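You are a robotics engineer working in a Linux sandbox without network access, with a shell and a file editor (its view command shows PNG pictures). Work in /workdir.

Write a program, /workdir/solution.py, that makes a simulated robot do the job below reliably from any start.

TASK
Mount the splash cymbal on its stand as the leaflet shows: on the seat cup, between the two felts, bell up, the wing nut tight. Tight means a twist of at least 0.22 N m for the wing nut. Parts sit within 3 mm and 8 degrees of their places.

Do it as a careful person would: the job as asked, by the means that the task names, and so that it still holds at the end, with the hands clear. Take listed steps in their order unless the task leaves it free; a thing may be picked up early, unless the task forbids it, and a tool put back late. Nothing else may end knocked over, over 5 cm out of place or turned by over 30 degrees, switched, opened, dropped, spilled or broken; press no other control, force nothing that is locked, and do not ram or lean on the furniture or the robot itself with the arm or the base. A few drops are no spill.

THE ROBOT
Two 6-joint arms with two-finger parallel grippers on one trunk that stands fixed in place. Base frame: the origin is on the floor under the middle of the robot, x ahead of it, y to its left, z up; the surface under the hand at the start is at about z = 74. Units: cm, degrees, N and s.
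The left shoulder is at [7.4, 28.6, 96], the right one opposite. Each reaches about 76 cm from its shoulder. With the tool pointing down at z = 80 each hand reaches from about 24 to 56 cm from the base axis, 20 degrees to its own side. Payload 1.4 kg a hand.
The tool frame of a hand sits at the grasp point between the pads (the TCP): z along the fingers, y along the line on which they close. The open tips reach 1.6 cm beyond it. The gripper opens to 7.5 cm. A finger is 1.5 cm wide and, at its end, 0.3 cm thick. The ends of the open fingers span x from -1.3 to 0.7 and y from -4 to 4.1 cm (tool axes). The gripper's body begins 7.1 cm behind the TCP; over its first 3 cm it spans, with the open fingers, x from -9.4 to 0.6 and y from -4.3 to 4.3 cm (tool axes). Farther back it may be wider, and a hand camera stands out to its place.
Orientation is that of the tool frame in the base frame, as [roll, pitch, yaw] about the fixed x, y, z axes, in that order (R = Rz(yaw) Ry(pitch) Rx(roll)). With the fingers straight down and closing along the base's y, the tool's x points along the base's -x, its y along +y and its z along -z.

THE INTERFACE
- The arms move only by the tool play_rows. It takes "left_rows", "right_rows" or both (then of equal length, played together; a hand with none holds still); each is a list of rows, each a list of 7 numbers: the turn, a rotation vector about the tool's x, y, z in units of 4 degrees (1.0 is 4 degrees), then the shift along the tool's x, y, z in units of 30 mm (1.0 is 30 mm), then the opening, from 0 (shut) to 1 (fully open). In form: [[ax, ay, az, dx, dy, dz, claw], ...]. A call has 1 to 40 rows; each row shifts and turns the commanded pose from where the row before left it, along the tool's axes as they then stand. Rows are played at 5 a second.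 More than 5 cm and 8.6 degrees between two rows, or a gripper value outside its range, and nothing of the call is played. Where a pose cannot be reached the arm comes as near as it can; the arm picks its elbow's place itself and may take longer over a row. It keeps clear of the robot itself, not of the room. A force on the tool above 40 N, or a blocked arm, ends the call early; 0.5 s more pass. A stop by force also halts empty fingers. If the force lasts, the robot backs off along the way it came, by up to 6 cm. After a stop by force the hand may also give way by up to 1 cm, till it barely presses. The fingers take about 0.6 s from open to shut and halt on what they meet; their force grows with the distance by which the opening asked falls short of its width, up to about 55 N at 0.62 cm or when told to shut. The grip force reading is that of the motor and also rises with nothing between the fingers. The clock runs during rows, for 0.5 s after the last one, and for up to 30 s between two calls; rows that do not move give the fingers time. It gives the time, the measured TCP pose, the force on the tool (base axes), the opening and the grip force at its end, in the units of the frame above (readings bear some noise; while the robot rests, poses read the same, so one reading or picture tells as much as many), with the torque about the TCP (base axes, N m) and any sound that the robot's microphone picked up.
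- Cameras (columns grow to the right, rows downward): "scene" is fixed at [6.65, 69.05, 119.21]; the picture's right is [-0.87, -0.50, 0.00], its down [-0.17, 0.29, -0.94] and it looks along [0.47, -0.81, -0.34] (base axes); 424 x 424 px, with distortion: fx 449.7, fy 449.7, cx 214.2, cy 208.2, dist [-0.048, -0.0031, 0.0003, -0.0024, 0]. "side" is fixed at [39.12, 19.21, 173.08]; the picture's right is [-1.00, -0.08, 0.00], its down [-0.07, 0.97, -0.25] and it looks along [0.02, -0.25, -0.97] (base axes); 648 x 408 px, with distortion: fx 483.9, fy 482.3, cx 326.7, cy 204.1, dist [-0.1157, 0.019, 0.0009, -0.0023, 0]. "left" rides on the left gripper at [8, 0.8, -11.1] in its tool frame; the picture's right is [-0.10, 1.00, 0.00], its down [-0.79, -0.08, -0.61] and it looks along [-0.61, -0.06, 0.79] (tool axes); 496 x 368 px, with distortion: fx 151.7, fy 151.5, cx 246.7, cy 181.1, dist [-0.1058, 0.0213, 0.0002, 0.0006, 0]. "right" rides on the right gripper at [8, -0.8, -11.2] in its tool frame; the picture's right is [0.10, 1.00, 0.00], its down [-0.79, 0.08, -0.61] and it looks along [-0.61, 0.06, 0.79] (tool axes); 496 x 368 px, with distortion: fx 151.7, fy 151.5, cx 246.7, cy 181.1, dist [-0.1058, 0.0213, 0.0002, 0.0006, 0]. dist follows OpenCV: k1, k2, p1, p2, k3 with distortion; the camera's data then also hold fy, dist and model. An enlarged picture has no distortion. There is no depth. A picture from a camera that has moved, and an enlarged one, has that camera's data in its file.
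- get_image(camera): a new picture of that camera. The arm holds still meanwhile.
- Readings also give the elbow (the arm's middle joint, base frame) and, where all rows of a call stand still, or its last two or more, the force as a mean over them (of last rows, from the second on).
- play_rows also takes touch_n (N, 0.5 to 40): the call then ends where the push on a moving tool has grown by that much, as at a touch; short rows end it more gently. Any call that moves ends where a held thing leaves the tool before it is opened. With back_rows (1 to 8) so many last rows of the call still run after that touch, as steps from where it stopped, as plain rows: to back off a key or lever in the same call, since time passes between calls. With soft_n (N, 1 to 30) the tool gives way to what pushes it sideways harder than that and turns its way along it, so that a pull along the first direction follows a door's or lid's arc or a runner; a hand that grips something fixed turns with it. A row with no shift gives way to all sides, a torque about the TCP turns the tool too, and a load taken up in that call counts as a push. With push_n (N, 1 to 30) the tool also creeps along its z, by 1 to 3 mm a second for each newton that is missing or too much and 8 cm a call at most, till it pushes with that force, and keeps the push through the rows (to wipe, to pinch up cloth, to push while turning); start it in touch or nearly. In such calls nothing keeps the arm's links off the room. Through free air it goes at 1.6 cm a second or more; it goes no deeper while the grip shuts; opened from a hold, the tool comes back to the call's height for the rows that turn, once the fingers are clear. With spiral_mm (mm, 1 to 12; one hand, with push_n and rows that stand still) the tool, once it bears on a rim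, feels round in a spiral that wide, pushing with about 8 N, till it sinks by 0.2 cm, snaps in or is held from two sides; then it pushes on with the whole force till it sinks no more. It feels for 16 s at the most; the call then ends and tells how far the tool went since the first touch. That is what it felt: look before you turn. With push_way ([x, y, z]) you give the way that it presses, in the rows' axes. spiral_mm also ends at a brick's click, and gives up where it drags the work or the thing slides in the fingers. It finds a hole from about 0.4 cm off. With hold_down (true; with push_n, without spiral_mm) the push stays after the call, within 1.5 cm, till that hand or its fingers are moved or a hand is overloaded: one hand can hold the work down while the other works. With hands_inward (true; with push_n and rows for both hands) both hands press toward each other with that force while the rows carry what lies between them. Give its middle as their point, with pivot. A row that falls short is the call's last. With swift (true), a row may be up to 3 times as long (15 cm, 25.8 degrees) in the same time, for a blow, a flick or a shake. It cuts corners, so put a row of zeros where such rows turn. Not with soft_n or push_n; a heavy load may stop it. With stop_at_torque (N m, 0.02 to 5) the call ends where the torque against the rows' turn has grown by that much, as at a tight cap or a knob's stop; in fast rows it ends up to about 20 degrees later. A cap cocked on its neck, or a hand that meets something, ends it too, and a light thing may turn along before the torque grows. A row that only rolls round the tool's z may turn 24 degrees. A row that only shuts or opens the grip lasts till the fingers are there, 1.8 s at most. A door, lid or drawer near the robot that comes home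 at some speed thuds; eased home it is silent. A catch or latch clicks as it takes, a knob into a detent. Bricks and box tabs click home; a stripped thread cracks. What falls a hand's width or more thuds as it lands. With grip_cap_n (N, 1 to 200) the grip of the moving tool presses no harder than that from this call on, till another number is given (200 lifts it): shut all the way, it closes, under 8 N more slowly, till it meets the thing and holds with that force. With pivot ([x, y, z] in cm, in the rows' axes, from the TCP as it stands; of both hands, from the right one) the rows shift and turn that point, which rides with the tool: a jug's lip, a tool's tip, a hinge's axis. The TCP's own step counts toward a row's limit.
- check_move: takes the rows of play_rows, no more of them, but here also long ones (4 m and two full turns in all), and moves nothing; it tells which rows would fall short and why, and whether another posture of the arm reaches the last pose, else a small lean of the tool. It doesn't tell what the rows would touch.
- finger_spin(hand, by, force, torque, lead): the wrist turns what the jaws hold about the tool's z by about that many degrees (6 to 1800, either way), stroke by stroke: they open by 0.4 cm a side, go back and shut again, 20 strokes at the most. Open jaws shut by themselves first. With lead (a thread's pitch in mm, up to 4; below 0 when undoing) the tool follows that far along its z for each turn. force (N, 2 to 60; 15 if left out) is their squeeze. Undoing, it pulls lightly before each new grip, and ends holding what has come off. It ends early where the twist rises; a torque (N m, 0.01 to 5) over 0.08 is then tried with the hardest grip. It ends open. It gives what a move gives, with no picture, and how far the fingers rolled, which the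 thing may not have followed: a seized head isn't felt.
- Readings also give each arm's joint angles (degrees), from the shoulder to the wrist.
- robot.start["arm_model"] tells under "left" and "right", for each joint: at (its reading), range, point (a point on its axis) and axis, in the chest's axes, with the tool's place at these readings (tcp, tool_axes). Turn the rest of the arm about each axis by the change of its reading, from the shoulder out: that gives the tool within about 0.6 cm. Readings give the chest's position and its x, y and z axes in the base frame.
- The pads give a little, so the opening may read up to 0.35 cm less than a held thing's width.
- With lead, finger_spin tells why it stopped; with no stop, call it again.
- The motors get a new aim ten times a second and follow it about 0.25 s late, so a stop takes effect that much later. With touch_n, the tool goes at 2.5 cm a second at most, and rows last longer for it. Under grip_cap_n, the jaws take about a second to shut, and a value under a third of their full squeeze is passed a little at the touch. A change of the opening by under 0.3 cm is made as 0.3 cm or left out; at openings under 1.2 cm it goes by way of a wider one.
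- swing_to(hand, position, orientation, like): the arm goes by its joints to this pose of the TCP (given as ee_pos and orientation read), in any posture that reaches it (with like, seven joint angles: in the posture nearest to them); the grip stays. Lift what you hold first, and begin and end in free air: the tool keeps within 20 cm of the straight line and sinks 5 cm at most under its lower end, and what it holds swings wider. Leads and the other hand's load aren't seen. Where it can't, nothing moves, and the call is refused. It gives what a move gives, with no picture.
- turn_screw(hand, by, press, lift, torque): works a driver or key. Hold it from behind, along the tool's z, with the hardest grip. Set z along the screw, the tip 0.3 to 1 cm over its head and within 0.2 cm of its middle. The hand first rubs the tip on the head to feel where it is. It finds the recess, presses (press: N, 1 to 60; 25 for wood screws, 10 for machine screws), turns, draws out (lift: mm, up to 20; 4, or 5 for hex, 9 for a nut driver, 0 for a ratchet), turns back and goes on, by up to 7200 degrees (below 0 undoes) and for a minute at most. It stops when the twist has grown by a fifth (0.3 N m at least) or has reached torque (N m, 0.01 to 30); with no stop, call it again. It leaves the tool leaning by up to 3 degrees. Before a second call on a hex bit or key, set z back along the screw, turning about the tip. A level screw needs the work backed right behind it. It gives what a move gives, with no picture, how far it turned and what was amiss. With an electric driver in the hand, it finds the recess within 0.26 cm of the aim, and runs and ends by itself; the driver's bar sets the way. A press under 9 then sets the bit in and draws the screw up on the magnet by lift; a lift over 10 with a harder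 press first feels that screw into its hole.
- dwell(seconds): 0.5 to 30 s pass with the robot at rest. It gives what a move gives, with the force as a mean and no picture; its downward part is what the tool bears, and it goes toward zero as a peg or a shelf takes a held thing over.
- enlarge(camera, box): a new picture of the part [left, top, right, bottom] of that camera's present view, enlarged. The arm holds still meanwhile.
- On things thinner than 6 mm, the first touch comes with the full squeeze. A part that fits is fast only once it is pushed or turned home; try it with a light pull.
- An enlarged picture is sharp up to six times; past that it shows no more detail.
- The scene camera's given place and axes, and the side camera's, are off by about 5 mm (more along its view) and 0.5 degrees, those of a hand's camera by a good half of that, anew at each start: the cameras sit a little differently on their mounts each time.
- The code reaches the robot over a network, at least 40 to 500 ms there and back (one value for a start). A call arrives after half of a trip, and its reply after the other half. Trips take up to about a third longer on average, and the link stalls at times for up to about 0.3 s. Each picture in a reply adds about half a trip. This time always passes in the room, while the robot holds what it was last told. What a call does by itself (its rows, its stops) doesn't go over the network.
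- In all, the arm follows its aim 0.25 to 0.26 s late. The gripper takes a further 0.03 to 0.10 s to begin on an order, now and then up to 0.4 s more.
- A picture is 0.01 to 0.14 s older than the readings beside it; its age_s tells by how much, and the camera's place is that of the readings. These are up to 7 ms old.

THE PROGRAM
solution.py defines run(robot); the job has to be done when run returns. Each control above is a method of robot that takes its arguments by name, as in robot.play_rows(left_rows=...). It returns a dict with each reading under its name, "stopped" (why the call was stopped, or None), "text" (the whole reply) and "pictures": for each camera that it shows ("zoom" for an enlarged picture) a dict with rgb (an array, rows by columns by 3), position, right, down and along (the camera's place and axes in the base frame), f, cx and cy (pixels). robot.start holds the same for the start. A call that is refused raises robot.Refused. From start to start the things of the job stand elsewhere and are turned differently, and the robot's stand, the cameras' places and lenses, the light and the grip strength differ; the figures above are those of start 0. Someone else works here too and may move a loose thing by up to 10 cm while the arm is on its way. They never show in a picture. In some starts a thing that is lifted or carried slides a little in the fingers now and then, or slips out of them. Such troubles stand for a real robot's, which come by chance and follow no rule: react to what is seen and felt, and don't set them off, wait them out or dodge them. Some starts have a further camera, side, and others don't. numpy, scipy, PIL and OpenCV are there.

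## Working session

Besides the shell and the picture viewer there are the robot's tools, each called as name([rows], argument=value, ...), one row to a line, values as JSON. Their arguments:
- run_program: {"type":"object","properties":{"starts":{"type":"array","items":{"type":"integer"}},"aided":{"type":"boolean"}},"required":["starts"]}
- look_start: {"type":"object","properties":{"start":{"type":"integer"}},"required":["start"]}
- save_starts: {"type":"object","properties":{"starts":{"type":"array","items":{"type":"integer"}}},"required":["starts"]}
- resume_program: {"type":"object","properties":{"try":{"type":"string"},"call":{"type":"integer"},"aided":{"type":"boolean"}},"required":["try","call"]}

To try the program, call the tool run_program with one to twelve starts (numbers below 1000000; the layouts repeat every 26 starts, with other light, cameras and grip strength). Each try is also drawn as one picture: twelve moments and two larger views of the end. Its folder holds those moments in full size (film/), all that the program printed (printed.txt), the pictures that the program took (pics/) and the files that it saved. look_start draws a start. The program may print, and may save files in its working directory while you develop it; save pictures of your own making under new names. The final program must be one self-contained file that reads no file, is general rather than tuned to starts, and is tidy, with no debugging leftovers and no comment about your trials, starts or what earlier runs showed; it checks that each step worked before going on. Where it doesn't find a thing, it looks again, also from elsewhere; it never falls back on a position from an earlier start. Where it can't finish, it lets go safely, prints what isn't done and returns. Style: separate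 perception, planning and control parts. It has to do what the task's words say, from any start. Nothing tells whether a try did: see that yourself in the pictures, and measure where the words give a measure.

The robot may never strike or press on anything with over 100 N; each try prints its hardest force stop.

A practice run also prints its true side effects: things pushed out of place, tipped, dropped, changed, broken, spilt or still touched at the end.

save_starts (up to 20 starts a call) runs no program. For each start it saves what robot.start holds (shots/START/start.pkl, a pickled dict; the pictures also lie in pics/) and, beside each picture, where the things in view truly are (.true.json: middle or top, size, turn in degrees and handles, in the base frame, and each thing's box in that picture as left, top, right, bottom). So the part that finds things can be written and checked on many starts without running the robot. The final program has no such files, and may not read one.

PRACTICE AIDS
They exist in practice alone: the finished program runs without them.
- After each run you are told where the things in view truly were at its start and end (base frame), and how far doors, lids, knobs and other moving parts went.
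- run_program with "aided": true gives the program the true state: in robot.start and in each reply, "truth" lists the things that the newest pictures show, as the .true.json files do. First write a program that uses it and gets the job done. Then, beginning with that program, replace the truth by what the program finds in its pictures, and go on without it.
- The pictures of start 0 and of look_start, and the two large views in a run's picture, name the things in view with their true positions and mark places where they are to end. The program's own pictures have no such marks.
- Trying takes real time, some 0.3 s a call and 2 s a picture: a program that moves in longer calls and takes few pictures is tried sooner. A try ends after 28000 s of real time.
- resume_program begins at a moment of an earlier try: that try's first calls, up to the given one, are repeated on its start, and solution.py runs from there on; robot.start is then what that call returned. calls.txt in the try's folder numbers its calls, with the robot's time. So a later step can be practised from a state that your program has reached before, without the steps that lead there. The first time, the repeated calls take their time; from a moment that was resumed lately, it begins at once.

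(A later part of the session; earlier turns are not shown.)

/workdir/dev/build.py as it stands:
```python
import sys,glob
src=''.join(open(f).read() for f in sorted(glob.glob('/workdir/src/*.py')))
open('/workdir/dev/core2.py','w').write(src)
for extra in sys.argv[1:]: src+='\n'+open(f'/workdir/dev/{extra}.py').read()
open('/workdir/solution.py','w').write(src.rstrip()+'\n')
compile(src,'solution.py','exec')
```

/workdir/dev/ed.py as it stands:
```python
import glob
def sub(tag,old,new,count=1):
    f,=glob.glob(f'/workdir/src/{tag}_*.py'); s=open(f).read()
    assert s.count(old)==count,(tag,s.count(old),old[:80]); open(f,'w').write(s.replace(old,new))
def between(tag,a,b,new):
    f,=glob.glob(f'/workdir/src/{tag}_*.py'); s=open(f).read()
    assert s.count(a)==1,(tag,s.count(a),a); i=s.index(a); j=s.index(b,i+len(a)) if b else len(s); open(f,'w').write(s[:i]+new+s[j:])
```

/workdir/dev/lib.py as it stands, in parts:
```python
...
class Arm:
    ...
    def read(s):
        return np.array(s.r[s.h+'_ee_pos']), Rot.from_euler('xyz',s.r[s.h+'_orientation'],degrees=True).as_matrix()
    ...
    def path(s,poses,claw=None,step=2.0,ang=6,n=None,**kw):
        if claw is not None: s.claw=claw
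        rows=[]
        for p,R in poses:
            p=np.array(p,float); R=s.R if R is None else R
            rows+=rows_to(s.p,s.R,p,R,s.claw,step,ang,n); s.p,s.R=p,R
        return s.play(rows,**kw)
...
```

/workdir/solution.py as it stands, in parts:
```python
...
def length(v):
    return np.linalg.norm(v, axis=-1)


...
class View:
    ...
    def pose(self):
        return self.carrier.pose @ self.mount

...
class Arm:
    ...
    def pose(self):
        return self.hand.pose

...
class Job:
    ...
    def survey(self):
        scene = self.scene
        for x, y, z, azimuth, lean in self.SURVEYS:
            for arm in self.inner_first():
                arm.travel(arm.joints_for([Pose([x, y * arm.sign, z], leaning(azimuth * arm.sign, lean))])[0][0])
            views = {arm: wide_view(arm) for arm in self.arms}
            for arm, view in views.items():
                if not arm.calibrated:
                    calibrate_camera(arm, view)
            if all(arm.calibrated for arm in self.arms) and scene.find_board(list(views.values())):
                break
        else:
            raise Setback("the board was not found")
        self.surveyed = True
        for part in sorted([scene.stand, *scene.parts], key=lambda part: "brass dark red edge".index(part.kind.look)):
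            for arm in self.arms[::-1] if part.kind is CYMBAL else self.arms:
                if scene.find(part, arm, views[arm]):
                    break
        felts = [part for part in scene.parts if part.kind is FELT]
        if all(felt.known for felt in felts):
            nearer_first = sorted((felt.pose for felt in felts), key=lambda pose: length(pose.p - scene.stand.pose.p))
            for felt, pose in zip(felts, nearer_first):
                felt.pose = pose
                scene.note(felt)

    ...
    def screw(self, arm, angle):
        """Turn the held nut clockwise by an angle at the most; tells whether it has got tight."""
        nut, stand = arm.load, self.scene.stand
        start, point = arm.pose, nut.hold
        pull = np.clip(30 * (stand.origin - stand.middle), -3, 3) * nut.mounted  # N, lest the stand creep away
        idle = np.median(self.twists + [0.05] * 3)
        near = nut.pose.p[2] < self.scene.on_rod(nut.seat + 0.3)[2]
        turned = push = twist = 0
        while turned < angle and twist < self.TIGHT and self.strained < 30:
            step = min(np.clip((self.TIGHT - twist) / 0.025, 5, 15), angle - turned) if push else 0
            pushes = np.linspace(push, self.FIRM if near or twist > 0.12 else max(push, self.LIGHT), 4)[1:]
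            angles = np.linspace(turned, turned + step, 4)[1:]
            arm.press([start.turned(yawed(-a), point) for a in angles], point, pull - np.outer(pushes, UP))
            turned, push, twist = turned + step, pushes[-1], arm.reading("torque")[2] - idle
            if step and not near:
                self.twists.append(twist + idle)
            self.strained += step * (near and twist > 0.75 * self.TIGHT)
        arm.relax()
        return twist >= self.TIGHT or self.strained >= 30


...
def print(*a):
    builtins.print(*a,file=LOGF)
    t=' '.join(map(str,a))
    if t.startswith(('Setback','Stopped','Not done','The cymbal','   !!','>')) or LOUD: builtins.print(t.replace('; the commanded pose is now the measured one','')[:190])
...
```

run_program(starts=[184,185,186,187,188,190,192,193,194,208,209,217], aided=true)

```text
start 184: the program ran to its end; ended at 966 s after 654 calls; force stops 0; side effects: none; picture: runs/073_start184/film.png
truly, at the start (base frame, cm): seat cup middle [45.5, -10.5, 76.7], turned -90.0 degrees; cymbal felt middle [55.3, -8.7, 75.5], turned 7.0 degrees; splash cymbal middle [50.0, 20.0, 80.4], turned -90.0 degrees; cymbal felt middle [52.5, -18.6, 75.5], turned 59.0 degrees; wing nut middle [45.0, -19.0, 76.1], turned -65.0 degrees; cymbal stand middle [50.0, 2.0, 83.3], turned -90.0 degrees; grey parts board middle [50.0, 2.0, 77.8], turned -90.0 degrees
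truly, at the end (base frame, cm): seat cup middle [49.9, 2.1, 88.9], turned -83.0 degrees; cymbal felt middle [49.9, 2.0, 90.0], turned -34.0 degrees; splash cymbal middle [50.0, 2.0, 88.7], turned -97.0 degrees; cymbal felt middle [50.0, 2.0, 88.6], turned 81.0 degrees; wing nut middle [49.9, 2.1, 91.9], turned -46.0 degrees; address label middle [46.3, 69.0, 81.5], turned -90.0 degrees
The cymbal is mounted.

start 185: the program ran to its end; ended at 1144 s after 625 calls; force stops 0; side effects: none; picture: runs/073_start185/film.png
truly, at the start (base frame, cm): seat cup middle [41.7, -10.3, 76.7], turned -16.0 degrees; cymbal felt middle [50.0, -10.5, 75.5], turned -90.0 degrees; splash cymbal middle [45.0, 20.0, 80.4], turned -90.0 degrees; cymbal felt middle [49.0, -19.0, 75.5], turned -90.0 degrees; wing nut middle [40.0, -19.0, 76.1], turned -65.0 degrees; cymbal stand middle [45.0, 2.0, 83.3], turned -90.0 degrees; grey parts board middle [45.0, 2.0, 77.8], turned -90.0 degrees
truly, at the end (base frame, cm): seat cup middle [45.0, 1.9, 88.9], turned -8.0 degrees; cymbal felt middle [45.0, 1.8, 88.6], turned -82.0 degrees; splash cymbal middle [45.0, 1.8, 88.7], turned -105.0 degrees; cymbal felt middle [45.0, 1.8, 90.0], turned -70.0 degrees; wing nut middle [45.0, 2.0, 91.9], turned -33.0 degrees; address label middle [41.3, 69.0, 81.5], turned -90.0 degrees; label feeder middle [45.6, 69.0, 77.7], turned -90.0 degrees; cymbal stand middle [45.0, 2.0, 83.3], turned -91.0 degrees
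The cymbal is mounted.

start 186: the program ran to its end; ended at 991 s after 638 calls; force stops 0; side effects: none; picture: runs/073_start186/film.png
truly, at the start (base frame, cm): seat cup middle [39.7, -7.1, 76.7], turned -104.0 degrees; cymbal felt middle [50.0, -5.5, 75.5], turned -90.0 degrees; splash cymbal middle [45.0, 25.0, 80.4], turned -90.0 degrees; cymbal felt middle [47.3, -12.1, 75.5], turned 96.0 degrees; wing nut middle [40.0, -14.0, 76.1], turned -65.0 degrees; cymbal stand middle [45.0, 7.0, 83.3], turned -90.0 degrees; grey parts board middle [45.0, 7.0, 77.8], turned -90.0 degrees
truly, at the end (base frame, cm): seat cup middle [44.9, 6.9, 88.9], turned -95.0 degrees; cymbal felt middle [45.0, 6.9, 88.6], turned -76.0 degrees; splash cymbal middle [44.9, 6.8, 88.7], turned -114.0 degrees; cymbal felt middle [44.9, 6.8, 90.0], turned 117.0 degrees; wing nut middle [44.9, 7.0, 91.9], turned -31.0 degrees; cymbal stand middle [44.9, 7.0, 83.3], turned -91.0 degrees; grey parts board middle [45.0, 7.0, 77.8], turned -90.0 degrees
The cymbal is mounted.

start 187: the program ran to its end; ended at 936 s after 711 calls; force stops 0; side effects: none; picture: runs/073_start187/film.png
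truly, at the start (base frame, cm): seat cup middle [35.5, -5.5, 76.7], turned -90.0 degrees; cymbal felt middle [45.0, -5.5, 75.5], turned -90.0 degrees; splash cymbal middle [40.0, 25.0, 80.4], turned -90.0 degrees; cymbal felt middle [42.5, -11.6, 75.5], turned -135.0 degrees; wing nut middle [35.0, -14.0, 76.1], turned -65.0 degrees; cymbal stand middle [40.0, 7.0, 83.3], turned -90.0 degrees; grey parts board middle [40.0, 7.0, 77.8], turned -90.0 degrees; leaflet middle [69.8, 8.9, 87.3], turned -87.0 degrees
truly, at the end (base frame, cm): seat cup middle [40.0, 6.8, 88.9], turned -56.0 degrees; cymbal felt middle [40.0, 6.7, 88.6], turned -124.0 degrees; splash cymbal middle [40.0, 6.7, 88.7], turned -116.0 degrees; cymbal felt middle [40.0, 6.7, 90.0], turned -118.0 degrees; wing nut middle [40.0, 6.9, 91.9], turned -29.0 degrees; cymbal stand middle [40.0, 6.9, 83.3], turned -91.0 degrees; grey parts board middle [40.0, 7.0, 77.8], turned -90.0 degrees; address label middle [36.3, 74.0, 81.5], turned -90.0 degrees
   !! 24 ['stopped in row 7 (right hand): the held thing left the tool']
Setback: the seat cup left the fingers.
> lost seat cup at [36.26 -5.37 81.17] w 0.0 from [36.   -5.46 76.68] stand [40.69  7.12] now [35.5, -5.3, 76.7] yaw-73.0 tilt0
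   !! 114 ['heard: thud', 'stopped in row 13 (right hand): the held thing left the tool']
Setback: the felt left the fingers.
> lost felt at [44.51  1.18 94.85] w 2.34 from [45.63 -5.46 75.54] stand [40.65  6.88] now [44.4, 0.8, 76.1] yaw-55.0 tilt20 [42.5, -11.6, 75.5] yaw-135.0 tilt0
Setback: the felt is not where it was.
The cymbal is mounted.

start 188: the program ran to its end; ended at 943 s after 653 calls; force stops 0; side effects: none; picture: runs/073_start188/film.png
truly, at the start (base frame, cm): seat cup middle [37.0, -6.3, 76.7], turned -19.0 degrees; cymbal felt middle [45.0, -5.5, 75.5], turned -90.0 degrees; splash cymbal middle [40.0, 25.0, 80.4], turned -90.0 degrees; cymbal felt middle [42.6, -15.4, 75.5], turned 73.0 degrees; wing nut middle [35.0, -14.0, 76.1], turned -65.0 degrees; cymbal stand middle [40.0, 7.0, 83.3], turned -90.0 degrees; grey parts board middle [40.0, 7.0, 77.8], turned -90.0 degrees
truly, at the end (base frame, cm): seat cup middle [40.0, 7.0, 88.9], turned -17.0 degrees; cymbal felt middle [39.9, 6.9, 88.6], turned -70.0 degrees; splash cymbal middle [40.0, 6.9, 88.7], turned -117.0 degrees; cymbal felt middle [39.9, 7.0, 90.0], turned 98.0 degrees; wing nut middle [40.0, 6.9, 91.9], turned -24.0 degrees; cymbal stand middle [40.0, 6.9, 83.3], turned -91.0 degrees; grey parts board middle [40.0, 7.0, 77.8], turned -90.0 degrees; address label middle [36.3, 74.0, 81.5], turned -90.0 degrees
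The cymbal is mounted.

start 190: the program ran to its end; ended at 1050 s after 653 calls; force stops 0; side effects: none; picture: runs/073_start190/film.png
truly, at the start (base frame, cm): seat cup middle [41.3, -10.6, 76.7], turned 149.0 degrees; cymbal felt middle [50.0, -10.5, 75.5], turned -90.0 degrees; splash cymbal middle [45.0, 20.0, 80.4], turned -90.0 degrees; cymbal felt middle [49.0, -19.0, 75.5], turned -90.0 degrees; wing nut middle [40.9, -21.1, 75.8], turned -122.0 degrees; cymbal stand middle [45.0, 2.0, 83.3], turned -90.0 degrees; grey parts board middle [45.0, 2.0, 77.8], turned -90.0 degrees
truly, at the end (base frame, cm): seat cup middle [45.0, 1.9, 88.9], turned 156.0 degrees; cymbal felt middle [45.0, 1.9, 88.6], turned -74.0 degrees; splash cymbal middle [45.1, 1.9, 88.7], turned -102.0 degrees; cymbal felt middle [45.0, 1.9, 90.0], turned -63.0 degrees; wing nut middle [45.0, 2.0, 91.9], turned 144.0 degrees; address label middle [41.3, 69.0, 81.5], turned -90.0 degrees; label feeder middle [45.6, 69.0, 77.7], turned -90.0 degrees; cymbal stand middle [45.0, 2.0, 83.3], turned -91.0 degrees
The cymbal is mounted.

start 192: the program ran to its end; ended at 997 s after 645 calls; force stops 0; side effects: none; picture: runs/073_start192/film.png
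truly, at the start (base frame, cm): seat cup middle [40.5, -15.5, 76.7], turned -90.0 degrees; cymbal felt middle [50.0, -15.5, 75.5], turned -90.0 degrees; splash cymbal middle [45.0, 15.0, 80.4], turned -90.0 degrees; cymbal felt middle [49.0, -24.0, 75.5], turned -90.0 degrees; wing nut middle [40.5, -23.4, 75.8], turned 112.0 degrees; cymbal stand middle [45.0, -3.0, 83.3], turned -90.0 degrees; grey parts board middle [45.0, -3.0, 77.8], turned -90.0 degrees
truly, at the end (base frame, cm): seat cup middle [45.1, -3.1, 88.9], turned -64.0 degrees; cymbal felt middle [45.2, -3.0, 88.6], turned -68.0 degrees; splash cymbal middle [45.2, -3.1, 88.7], turned -101.0 degrees; cymbal felt middle [45.2, -3.1, 90.0], turned -66.0 degrees; wing nut middle [45.1, -3.1, 91.9], turned 143.0 degrees; address label middle [41.3, 64.0, 81.5], turned -90.0 degrees; label feeder middle [45.6, 64.0, 77.7], turned -90.0 degrees; cymbal stand middle [45.1, -3.1, 83.3], turned -91.0 degrees
Setback: the wing nut is not where it was.
The cymbal is mounted.

start 193: the program ran to its end; ended at 862 s after 632 calls; force stops 0; side effects: none; picture: runs/073_start193/film.png
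truly, at the start (base frame, cm): seat cup middle [44.3, -19.3, 76.7], turned -155.0 degrees; cymbal felt middle [55.0, -20.5, 75.5], turned -90.0 degrees; splash cymbal middle [50.0, 10.0, 80.4], turned -90.0 degrees; cymbal felt middle [54.0, -29.0, 75.5], turned -90.0 degrees; wing nut middle [45.0, -29.0, 76.1], turned -65.0 degrees; cymbal stand middle [50.0, -8.0, 83.3], turned -90.0 degrees; grey parts board middle [50.0, -8.0, 77.8], turned -90.0 degrees
truly, at the end (base frame, cm): seat cup middle [50.1, -8.0, 88.9], turned -150.0 degrees; cymbal felt middle [50.2, -8.0, 88.6], turned -74.0 degrees; splash cymbal middle [50.1, -8.1, 88.7], turned -66.0 degrees; cymbal felt middle [50.1, -8.1, 90.0], turned -62.0 degrees; wing nut middle [50.0, -8.0, 91.9], turned -38.0 degrees; address label middle [46.3, 59.0, 81.5], turned -90.0 degrees; label feeder middle [50.6, 59.0, 77.7], turned -90.0 degrees; cymbal stand middle [50.0, -8.0, 83.3], turned -91.0 degrees; grey parts board middle [50.0, -8.0, 77.8], turned -90.0 degrees
The cymbal is mounted.

start 194: the program ran to its end; ended at 1159 s after 740 calls; force stops 0; side effects: none; picture: runs/073_start194/film.png
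truly, at the start (base frame, cm): seat cup middle [40.5, -5.5, 76.7], turned -90.0 degrees; cymbal felt middle [50.3, -7.1, 75.5], turned -150.0 degrees; splash cymbal middle [45.0, 25.0, 80.4], turned -90.0 degrees; cymbal felt middle [49.0, -14.0, 75.5], turned -90.0 degrees; wing nut middle [42.8, -15.2, 75.8], turned -29.0 degrees; cymbal stand middle [45.0, 7.0, 83.3], turned -90.0 degrees; grey parts board middle [45.0, 7.0, 77.8], turned -90.0 degrees
truly, at the end (base frame, cm): seat cup middle [45.0, 6.9, 88.9], turned -70.0 degrees; cymbal felt middle [45.1, 6.8, 88.6], turned -136.0 degrees; splash cymbal middle [45.1, 6.9, 88.7], turned -108.0 degrees; cymbal felt middle [45.0, 6.8, 90.0], turned -64.0 degrees; wing nut middle [45.0, 6.9, 91.9], turned 150.0 degrees; cymbal stand middle [45.0, 6.9, 83.3], turned -91.0 degrees; grey parts board middle [45.0, 7.0, 77.8], turned -90.0 degrees
   !! 25 ['stopped in row 7 (right hand): the held thing left the tool']
Setback: the seat cup left the fingers.
> lost seat cup at [40.6  -5.67 80.77] w 0.0 from [40.76 -5.74 76.65] stand [45.51  6.78] now [40.7, -5.5, 76.7] yaw-73.0 tilt0
   !! 211 ['stopped in row 9 (right hand): the held thing left the tool']
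Setback: the felt left the fingers.
> lost felt at [50.81 -5.84 90.42] w 0.0 from [ 49.14 -14.42  75.52] stand [45.47  6.64] now [45.1, 7.0, 88.6] yaw-135.0 tilt0 [51.1, -7.4, 75.5] yaw-79.0 tilt0
   !! 239 ['stopped in row 10 (right hand): the held thing left the tool']
Setback: the felt left the fingers.
> lost felt at [51.97 -7.71 94.5 ] w 0.0 from [51.28 -7.86 75.5 ] stand [45.43  6.64] now [45.1, 7.0, 88.6] yaw-135.0 tilt0 [51.3, -7.6, 75.5] yaw-77.0 tilt0
The cymbal is mounted.

start 208: the program ran to its end; ended at 1222 s after 668 calls; force stops 0; side effects: none; picture: runs/073_start208/film.png
truly, at the start (base frame, cm): seat cup middle [40.5, -15.5, 76.7], turned -90.0 degrees; cymbal felt middle [50.0, -15.5, 75.5], turned -90.0 degrees; splash cymbal middle [45.0, 15.0, 80.4], turned -90.0 degrees; cymbal felt middle [47.8, -22.2, 75.5], turned -54.0 degrees; wing nut middle [40.0, -24.0, 76.1], turned -65.0 degrees; cymbal stand middle [45.0, -3.0, 83.3], turned -90.0 degrees; grey parts board middle [45.0, -3.0, 77.8], turned -90.0 degrees
truly, at the end (base frame, cm): seat cup middle [45.1, -3.0, 88.9], turned -64.0 degrees; cymbal felt middle [45.2, -3.0, 88.6], turned -62.0 degrees; splash cymbal middle [45.2, -3.0, 88.7], turned -100.0 degrees; cymbal felt middle [45.2, -3.0, 90.0], turned -111.0 degrees; wing nut middle [45.1, -3.0, 91.9], turned -41.0 degrees; address label middle [41.3, 64.0, 81.5], turned -90.0 degrees; label feeder middle [45.6, 64.0, 77.7], turned -90.0 degrees; cymbal stand middle [45.1, -3.0, 83.3], turned -91.0 degrees
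   !! 70 ['stopped in row 8 (right hand): the held thing left the tool']
Setback: the felt left the fingers.
> lost felt at [ 51.49 -15.57  91.05] w 1.41 from [ 50.5  -15.75  75.51] stand [45.51 -3.16] now [50.6, -15.6, 75.5] yaw-87.0 tilt0 [47.8, -22.2, 75.5] yaw-54.0 tilt0
Setback: the felt is not where it was.
The cymbal is mounted.

start 209: the program ran to its end; ended at 887 s after 646 calls; force stops 0; side effects: none; picture: runs/073_start209/film.png
truly, at the start (base frame, cm): seat cup middle [45.5, -15.5, 76.7], turned -90.0 degrees; cymbal felt middle [55.1, -17.3, 75.5], turned 28.0 degrees; splash cymbal middle [50.0, 15.0, 80.4], turned -90.0 degrees; cymbal felt middle [54.0, -24.0, 75.5], turned -90.0 degrees; wing nut middle [45.0, -24.0, 76.1], turned -65.0 degrees; cymbal stand middle [50.0, -3.0, 83.3], turned -90.0 degrees; grey parts board middle [50.0, -3.0, 77.8], turned -90.0 degrees
truly, at the end (base frame, cm): seat cup middle [50.2, -3.0, 88.9], turned -79.0 degrees; cymbal felt middle [50.3, -3.0, 88.6], turned 30.0 degrees; splash cymbal middle [50.3, -3.1, 88.7], turned -68.0 degrees; cymbal felt middle [50.3, -3.1, 90.0], turned -72.0 degrees; wing nut middle [50.2, -3.0, 91.9], turned -45.0 degrees; address label middle [46.3, 64.0, 81.5], turned -90.0 degrees; label feeder middle [50.6, 64.0, 77.7], turned -90.0 degrees
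Setback: the seat cup is not where it was.
The cymbal is mounted.

start 217: the program ran to its end; ended at 1012 s after 703 calls; force stops 0; side effects: none; picture: runs/073_start217/film.png
truly, at the start (base frame, cm): seat cup middle [45.5, -10.5, 76.7], turned -90.0 degrees; cymbal felt middle [55.0, -10.5, 75.5], turned -90.0 degrees; splash cymbal middle [50.0, 20.0, 80.4], turned -90.0 degrees; cymbal felt middle [52.2, -18.7, 75.5], turned -63.0 degrees; wing nut middle [45.0, -19.0, 76.1], turned -65.0 degrees; cymbal stand middle [50.0, 2.0, 83.3], turned -90.0 degrees; grey parts board middle [50.0, 2.0, 77.8], turned -90.0 degrees
truly, at the end (base frame, cm): seat cup middle [50.1, 1.8, 88.9], turned -100.0 degrees; cymbal felt middle [50.0, 1.8, 88.6], turned -73.0 degrees; splash cymbal middle [50.1, 1.8, 88.7], turned -74.0 degrees; cymbal felt middle [50.1, 1.8, 90.0], turned -36.0 degrees; wing nut middle [50.0, 1.9, 91.9], turned -39.0 degrees; address label middle [46.3, 69.0, 81.5], turned -90.0 degrees
Setback: the seat cup is not where it was.
The cymbal is mounted.
```

```bash
cd /workdir && cp -r src dev/src_073 && grep -vE ' screw | gauge wing' runs/073_start184/log.txt | cut -c1-200 | head -50
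```

```text
saved 0 survey
#6 board True [50.44  1.55 74.9 ] -0.1 0.79
#7 find cymbal l True 0.83 [0.36 0.76] [50.6  19.53 80.41] t2 y-2 | truth [50.0, 20.0, 80.4] y-90.0 t0
#9 find stand r False 0.15 [0.06 0.14] [0.  0.  0.8] t0 y0 | truth [50.0, 2.0, 83.3] y-90.0 t0
#12 find stand l False 0.10 [0.07 0.02] [0.  0.  0.8] t0 y0 | truth [50.0, 2.0, 83.3] y-90.0 t0
#13 find seat cup r True 0.95 [0.02 0.05] [ 45.97 -10.77  76.67] t1 y-2 | truth [45.5, -10.5, 76.7] y-90.0 t0
#14 find felt r True 0.94 [0.61 0.05] [ 53.03 -18.96  75.54] t1 y1 | truth [52.5, -18.6, 75.5] y59.0 t0
#15 find felt r True 0.97 [0.41 0.06] [55.97 -8.96 75.53] t1 y-2 | truth [55.3, -8.7, 75.5] y7.0 t0
#16 find wing nut r True 0.87 [0.01 0.02] [ 45.5  -19.33  76.04] t1 y114 | truth [45.0, -19.0, 76.1] y-65.0 t0
saved 16 mount0
#18 look r board 0.94 stand 0.00 d [ 0.09 -0.08  0.09] [-0.02 -0.12 -0.02]
#19 find stand r True 0.91 [0.05 0.03] [50.5   1.81 75.7 ] t0 y0 | truth [50.0, 2.0, 83.3] y-90.0 t0
#23 look r board 0.95 stand 1.00 d [0.69 0.22 0.19] [-0.07  0.21  0.41]
#24 confirm seat cup r az30 l32 True 0.99 [-0.11 -0.1   0.12] t0 [array([0.07, 0.08], dtype=float32)]
#27 take True w 1.12 F [-2.3, -0.2, 0.6] off [-0.06  0.02 -0.  ]
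#35 gauge seat cup True 1.00 rod 0.86 hole [ 0.34 -0.15  2.18] t0.3 y36 d [ 0.32 -0.25 -0.  ] | truth [50.4, 1.9, 95.7] y-82.0 t0 tint [0.14 0.18] [0.1  0.17]
#45 gauge seat cup True 0.97 rod 0.88 hole [0.05 0.09 0.79] t0.1 y37 d [-0.02 -0.07 -0.06] | truth [50.1, 2.1, 94.3] y-82.0 t0 tint [0.15 0.17] [0.13 0.2 ]
#48 sink -0.6 2 True
#52 sink -2.5 2 True
#59 gauge seat cup True 0.99 rod 0.88 hole [ 0.01  0.05 -4.31] t0.1 y37 d [-0.01  0.05 -0.  ] | truth [50.0, 2.0, 89.3] y-81.0 t0 tint [0.13 0.14] [0.11 0.15]
#59 lower True az38 l32 F [-1.5, 0.6, 0.8] w 1.09
#65 gauge seat cup True 0.92 rod 0.87 hole [ 0.02  0.05 -4.69] t0.1 y37 d [0.04 0.04 0.01] | truth [50.0, 2.1, 88.9] y-81.0 t0 tint [0.11 0.14] [0.13 0.15]
saved 65 mount1
#71 confirm felt r az10 l32 True 0.75 [-0.1  -0.07 -0.  ] t0 [array([0.56, 0.08], dtype=float32)]
#74 take True w 3.3 F [-0.9, 1.6, 1.3] off [0.03 0.1  0.15]
#82 gauge felt True 0.85 rod 0.92 hole [ 0.17 -0.38  2.26] t1.6 y38 d [ 0.22 -0.23 -0.06] | truth [50.2, 1.6, 94.6] y81.0 t1 tint [0.58 0.11] [0.38 0.12]
#92 gauge felt True 0.74 rod 0.86 hole [-0.23 -0.09  0.37] t1.2 y41 d [-0.18 -0.01 -0.04] | truth [49.8, 1.9, 92.7] y83.0 t2 tint [0.47 0.1 ] [0.48 0.15]
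#101 gauge felt True 0.79 rod 0.85 hole [-0.17  0.1   0.61] t0.4 y44 d [-0.06  0.09 -0.01] | truth [49.9, 2.1, 92.9] y83.0 t1 tint [0.52 0.1 ] [0.42 0.15]
#110 gauge felt True 0.77 rod 0.84 hole [ 0.02 -0.04  0.35] t0.5 y45 d [ 0.06 -0.08 -0.05] | truth [50.0, 1.9, 92.7] y83.0 t1 tint [0.55 0.09] [0.44 0.14]
#118 gauge felt True 0.79 rod 0.85 hole [-0.04 -0.1  -1.65] t0.9 y45 d [-0.01 -0.09  0.12] | truth [50.0, 1.9, 90.7] y83.0 t1 tint [0.49 0.11] [0.48 0.14]
#118 lower True az40 l30 F [0.9, 0.6, 0.7] w 3.2
#124 gauge felt True 0.85 rod 0.85 hole [ 0.03 -0.02 -3.79] t0.7 y46 d [ 0.03 -0.04  0.02] | truth [50.0, 2.0, 88.6] y82.0 t0 tint [0.71 0.1 ] [0.55 0.12]
saved 124 mount2
#129 look l board 1.00 stand 0.92 d [ 0.79 -0.3   0.09] [-0.42  0.28  0.48]
#130 confirm cymbal l az-60 l85 True 0.94 [-0.22  0.08 -0.07] t0 [array([0.36, 0.72], dtype=float32)]
#136 take True w 0.16 F [0.4, 0.8, 0.4] off [-0.06 -0.05  0.07]
#146 gauge cymbal True 0.97 rod 0.73 hole [ 0.29 -0.24  2.11] t5.8 y-7 d [ 0.44 -0.16  0.11] | truth [50.3, 1.8, 93.4] y-93.0 t6 tint [0.34 0.63] [0.31 0.63] [0.35 0.76] [0.39 0.82]
#155 gauge cymbal True 0.95 rod 0.79 hole [-0.09 -0.22  0.52] t5.0 y-9 d [-0.08 -0.16  0.03] | truth [49.9, 1.9, 91.8] y-96.0 t5 tint [0.36 0.66] [0.33 0.67] [0.34 0.79] [0.41 0.84]
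#166 gauge cymbal True 0.97 rod 0.78 hole [-0.14  0.04  0.85] t4.9 y-9 d [-0.02  0.01  0.04] | truth [49.9, 2.1, 92.1] y-96.0 t5 tint [0.36 0.65] [0.32 0.66] [0.37 0.79] [0.39 0.82]
#177 gauge cymbal True 0.97 rod 0.76 hole [ 0.06  0.07 -2.46] t4.9 y-9 d [ 0.    0.01 -0.03] | truth [50.1, 2.1, 88.8] y-96.0 t5 tint [0.36 0.7 ] [0.31 0.62] [0.38 0.79]
#177 lower True az-68 l85 F [-1.9, -0.1, 0.7] w 0.16
#186 gauge cymbal True 0.92 rod 0.83 hole [ 0.06  0.07 -2.61] t0.2 y-10 d [ 0.07  0.07 -0.  ] | truth [50.1, 2.1, 88.7] y-96.0 t0 tint [0.37 0.62] [0.33 0.59] [0.29 0.46] [0.32 0.49]
saved 186 mount3
#192 confirm felt r az90 l45 True 0.78 [-0.29 -0.15  0.03] t0 [array([0.5, 0.1], dtype=float32)]
#198 take True w 3.3 F [1.9, -0.1, 0.1] off [ 0.14 -0.08  0.1 ]
#207 gauge felt True 0.80 rod 0.93 hole [ 0.43 -0.06  2.25] t0.8 y37 d [ 0.24 -0.07 -0.06] | truth [50.4, 2.0, 94.6] y-35.0 t0 tint [0.43 0.08] [0.41 0.14]
#217 gauge felt True 0.82 rod 0.91 hole [0.02 0.12 0.73] t0.1 y39 d [-0.   -0.01  0.04] | truth [50.0, 2.1, 93.1] y-32.0 t1 tint [0.39 0.1 ] [0.41 0.15]
#225 gauge felt True 0.74 rod 0.92 hole [-0.02  0.05 -1.31] t0.1 y37 d [ 0.01 -0.01  0.12] | truth [50.0, 2.1, 91.0] y-33.0 t0 tint [0.38 0.08] [0.46 0.15]
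#225 lower True az39 l45 F [-0.4, -1.9, 0.3] w 3.2
#231 gauge felt True 0.64 rod 0.95 hole [ 0.05  0.03 -2.42] t0.3 y38 d [0.11 0.   0.03] | truth [50.0, 2.0, 90.0] y-33.0 t0 tint [0.46 0.1 ] [0.47 0.11]
```

```bash
cd /workdir && ls runs/073_start184/ov | head -14; grep -c 'find stand . False' runs/07[123]_*/log.txt | grep -v ':0'; python3 - <<'E'
import cv2,glob,numpy as np
fs=sorted(glob.glob('runs/073_start184/ov/*'))
fs=[f for f in fs if 'findwide' in f][:2]
ims=[cv2.resize(cv2.imread(f),(992,736)) for f in fs]
cv2.imwrite('/tmp/a.png',np.hstack(ims))
E
```

```text
001_board.jpg
002_board.jpg
003_find_cymbal.jpg
004_find_stand.jpg
005_findwide.jpg
006_find_stand.jpg
007_findwide.jpg
008_find_seat cup.jpg
009_find_felt.jpg
010_find_felt.jpg
011_find_wing nut.jpg
012_look.jpg
013_find_stand.jpg
014_look.jpg
runs/073_start184/log.txt:2
```

View /tmp/a.png

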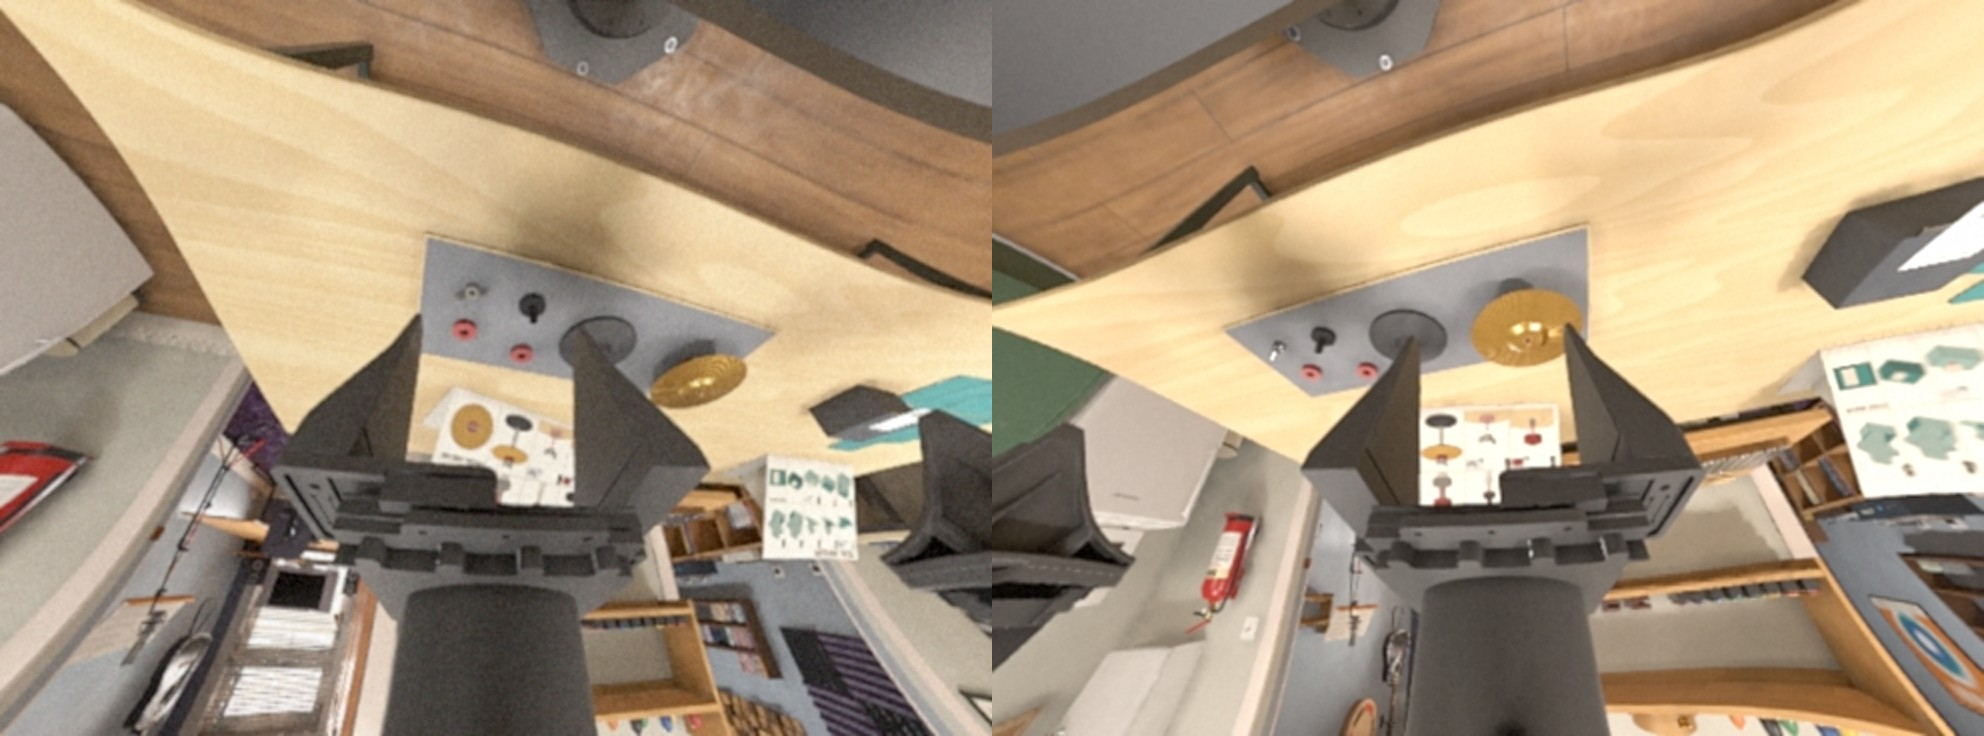

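```bash
cd /workdir && python3 - <<'E'
import sys; sys.path.insert(0,'dev')
from ed import *
sub('g','length(pose.p - scene.stand.pose.p))','length(pose.p - scene.board.pose.p))')
sub('g','''        """Turn the held nut clockwise by an angle at the most; tells whether it has got tight."""
''','''        """Turn the held nut clockwise by an angle at the most; tells whether it has got tight.

        The hand pushes down on it, and sideways against any creep of the loose stand.
        """
''')
sub('g','  # N, lest the stand creep away','')
E
python3 dev/build.py && awk 'length>120' solution.py; python3 -m pyflakes solution.py 2>&1 | head; python3 - <<'E'
import re,ast,collections
s=open('/workdir/solution.py').read()
t=ast.parse(s)
names=set()
for n in ast.walk(t):
    if isinstance(n,(ast.FunctionDef,ast.ClassDef)): names.add(n.name)
    if isinstance(n,ast.Name) and isinstance(n.ctx,ast.Store): names.add(n.id)
    if isinstance(n,ast.Attribute) and isinstance(n.ctx,ast.Store): names.add(n.attr)
    if isinstance(n,ast.alias): names.add(n.asname or n.name)
    if isinstance(n,ast.arg): names.add(n.arg)
c=collections.Counter(re.findall(r'[A-Za-z_]\w*',s))
print([n for n in names if c[n]<2])
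print(re.findall(r'.*(?:truth|open\(|pickle|debug|trial|start \d).*',s))
E
wc solution.py; sed -n '/def fasten/,$p' solution.py
```

```text
python3.13: No module named pyflakes
['run', '__matmul__']
[]
 1902 11111 91242 solution.py
    def fasten(self, nut):
        self.mount(nut)
        self.scene.note(self.scene.stand)
        arm, lean, low, high = self.planner.strokes(nut)
        other = self.scene.other(arm)
        self.go(other, self.planner.rest(other))
        arm.grip(arm.OPENING)
        self.go(arm, astride(nut, low + 45, lean).shifted(2.5 * UP))
        self.check_seat(nut, [arm])
        arm.move(astride(nut, low + 45, lean))
        for _ in range(40):
            if self.stroke(arm, nut, lean, low, high):
                break
        else:
            raise Setback("the wing nut does not get tight")
        self.back_off(arm, nut)
        self.check_seat(nut, [arm])
        if nut.pose.p[2] > self.scene.on_rod(nut.seat + 0.3)[2]:
            raise Setback("the wing nut sticks before it meets the felt")
        self.tight = True

    def engage(self, arm):
        """Turn the held nut onto the thread; tells whether it then resists a light pull."""
        middle, half = self.planner.swivel(arm, [arm.pose, *way_out(arm.load, arm.pose)], arm.load.pose.p)
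        self.screw(arm, min(half - middle, 110))
        height = arm.pose.p[2]
        arm.move(arm.pose.shifted(0.9 * UP), free=False)
        caught = arm.pose.p[2] - height < 0.5
        arm.relax()
        return caught

    def stroke(self, arm, nut, lean, low, high):
        """Swing back, grip the nut by its hub or its wing tips and turn it on; tells whether it is tight."""
        now = bearing(arm.pose.R[:, 2])
        start = high - (high - bearing(nut.pose.R[:, 0])) % 90
        arm.trace([astride(nut, now + s * (start - now), lean) for s in arm.easing(abs(start - now) / 8)])
        self.check_seat(nut, [arm])
        start = min(high + 8 - (high + 8 - bearing(nut.pose.R[:, 0])) % 90, high + 3)
        arm.settle(astride(nut, start, lean), 0.15, 2)
        arm.grip(0)
        tight = False
        if min(abs(arm.width - 2 * half) for half in (HUB_RADIUS, NUT.radius)) < 0.4:
            arm.load = nut
            tight = self.screw(arm, start - low)
            arm.unload()
        arm.grip(arm.OPENING)
        return tight

    def screw(self, arm, angle):
        """Turn the held nut clockwise by an angle at the most; tells whether it has got tight.

        The hand pushes down on it, and sideways against any creep of the loose stand.
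        """
        nut, stand = arm.load, self.scene.stand
        start, point = arm.pose, nut.hold
        pull = np.clip(30 * (stand.origin - stand.middle), -3, 3) * nut.mounted
        idle = np.median(self.twists + [0.05] * 3)
        near = nut.pose.p[2] < self.scene.on_rod(nut.seat + 0.3)[2]
        turned = push = twist = 0
        while turned < angle and twist < self.TIGHT and self.strained < 30:
            step = min(np.clip((self.TIGHT - twist) / 0.025, 5, 15), angle - turned) if push else 0
            pushes = np.linspace(push, self.FIRM if near or twist > 0.12 else max(push, self.LIGHT), 4)[1:]
            angles = np.linspace(turned, turned + step, 4)[1:]
            arm.press([start.turned(yawed(-a), point) for a in angles], point, pull - np.outer(pushes, UP))
            turned, push, twist = turned + step, pushes[-1], arm.reading("torque")[2] - idle
            if step and not near:
                self.twists.append(twist + idle)
            self.strained += step * (near and twist > 0.75 * self.TIGHT)
        arm.relax()
        return twist >= self.TIGHT or self.strained >= 30


def run(robot):
    job = Job(robot)
    for step in job.do, job.leave:
        try:
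            step()
        except Exception as trouble:  # whatever ends the job, the hands still have to let go
            print(f"Stopped: {trouble}.")
    print("Not done: " + ", ".join(job.undone()) + "." if job.undone() else "The cymbal is mounted.")
```

```bash
cd /workdir && rm -rf dev/src_074 && cp -r src dev/src_074 && cp solution.py dev/solution_074.py && md5sum solution.py
```

```text
0b43345dd88f693401492e43c49a1f7a  solution.py
```

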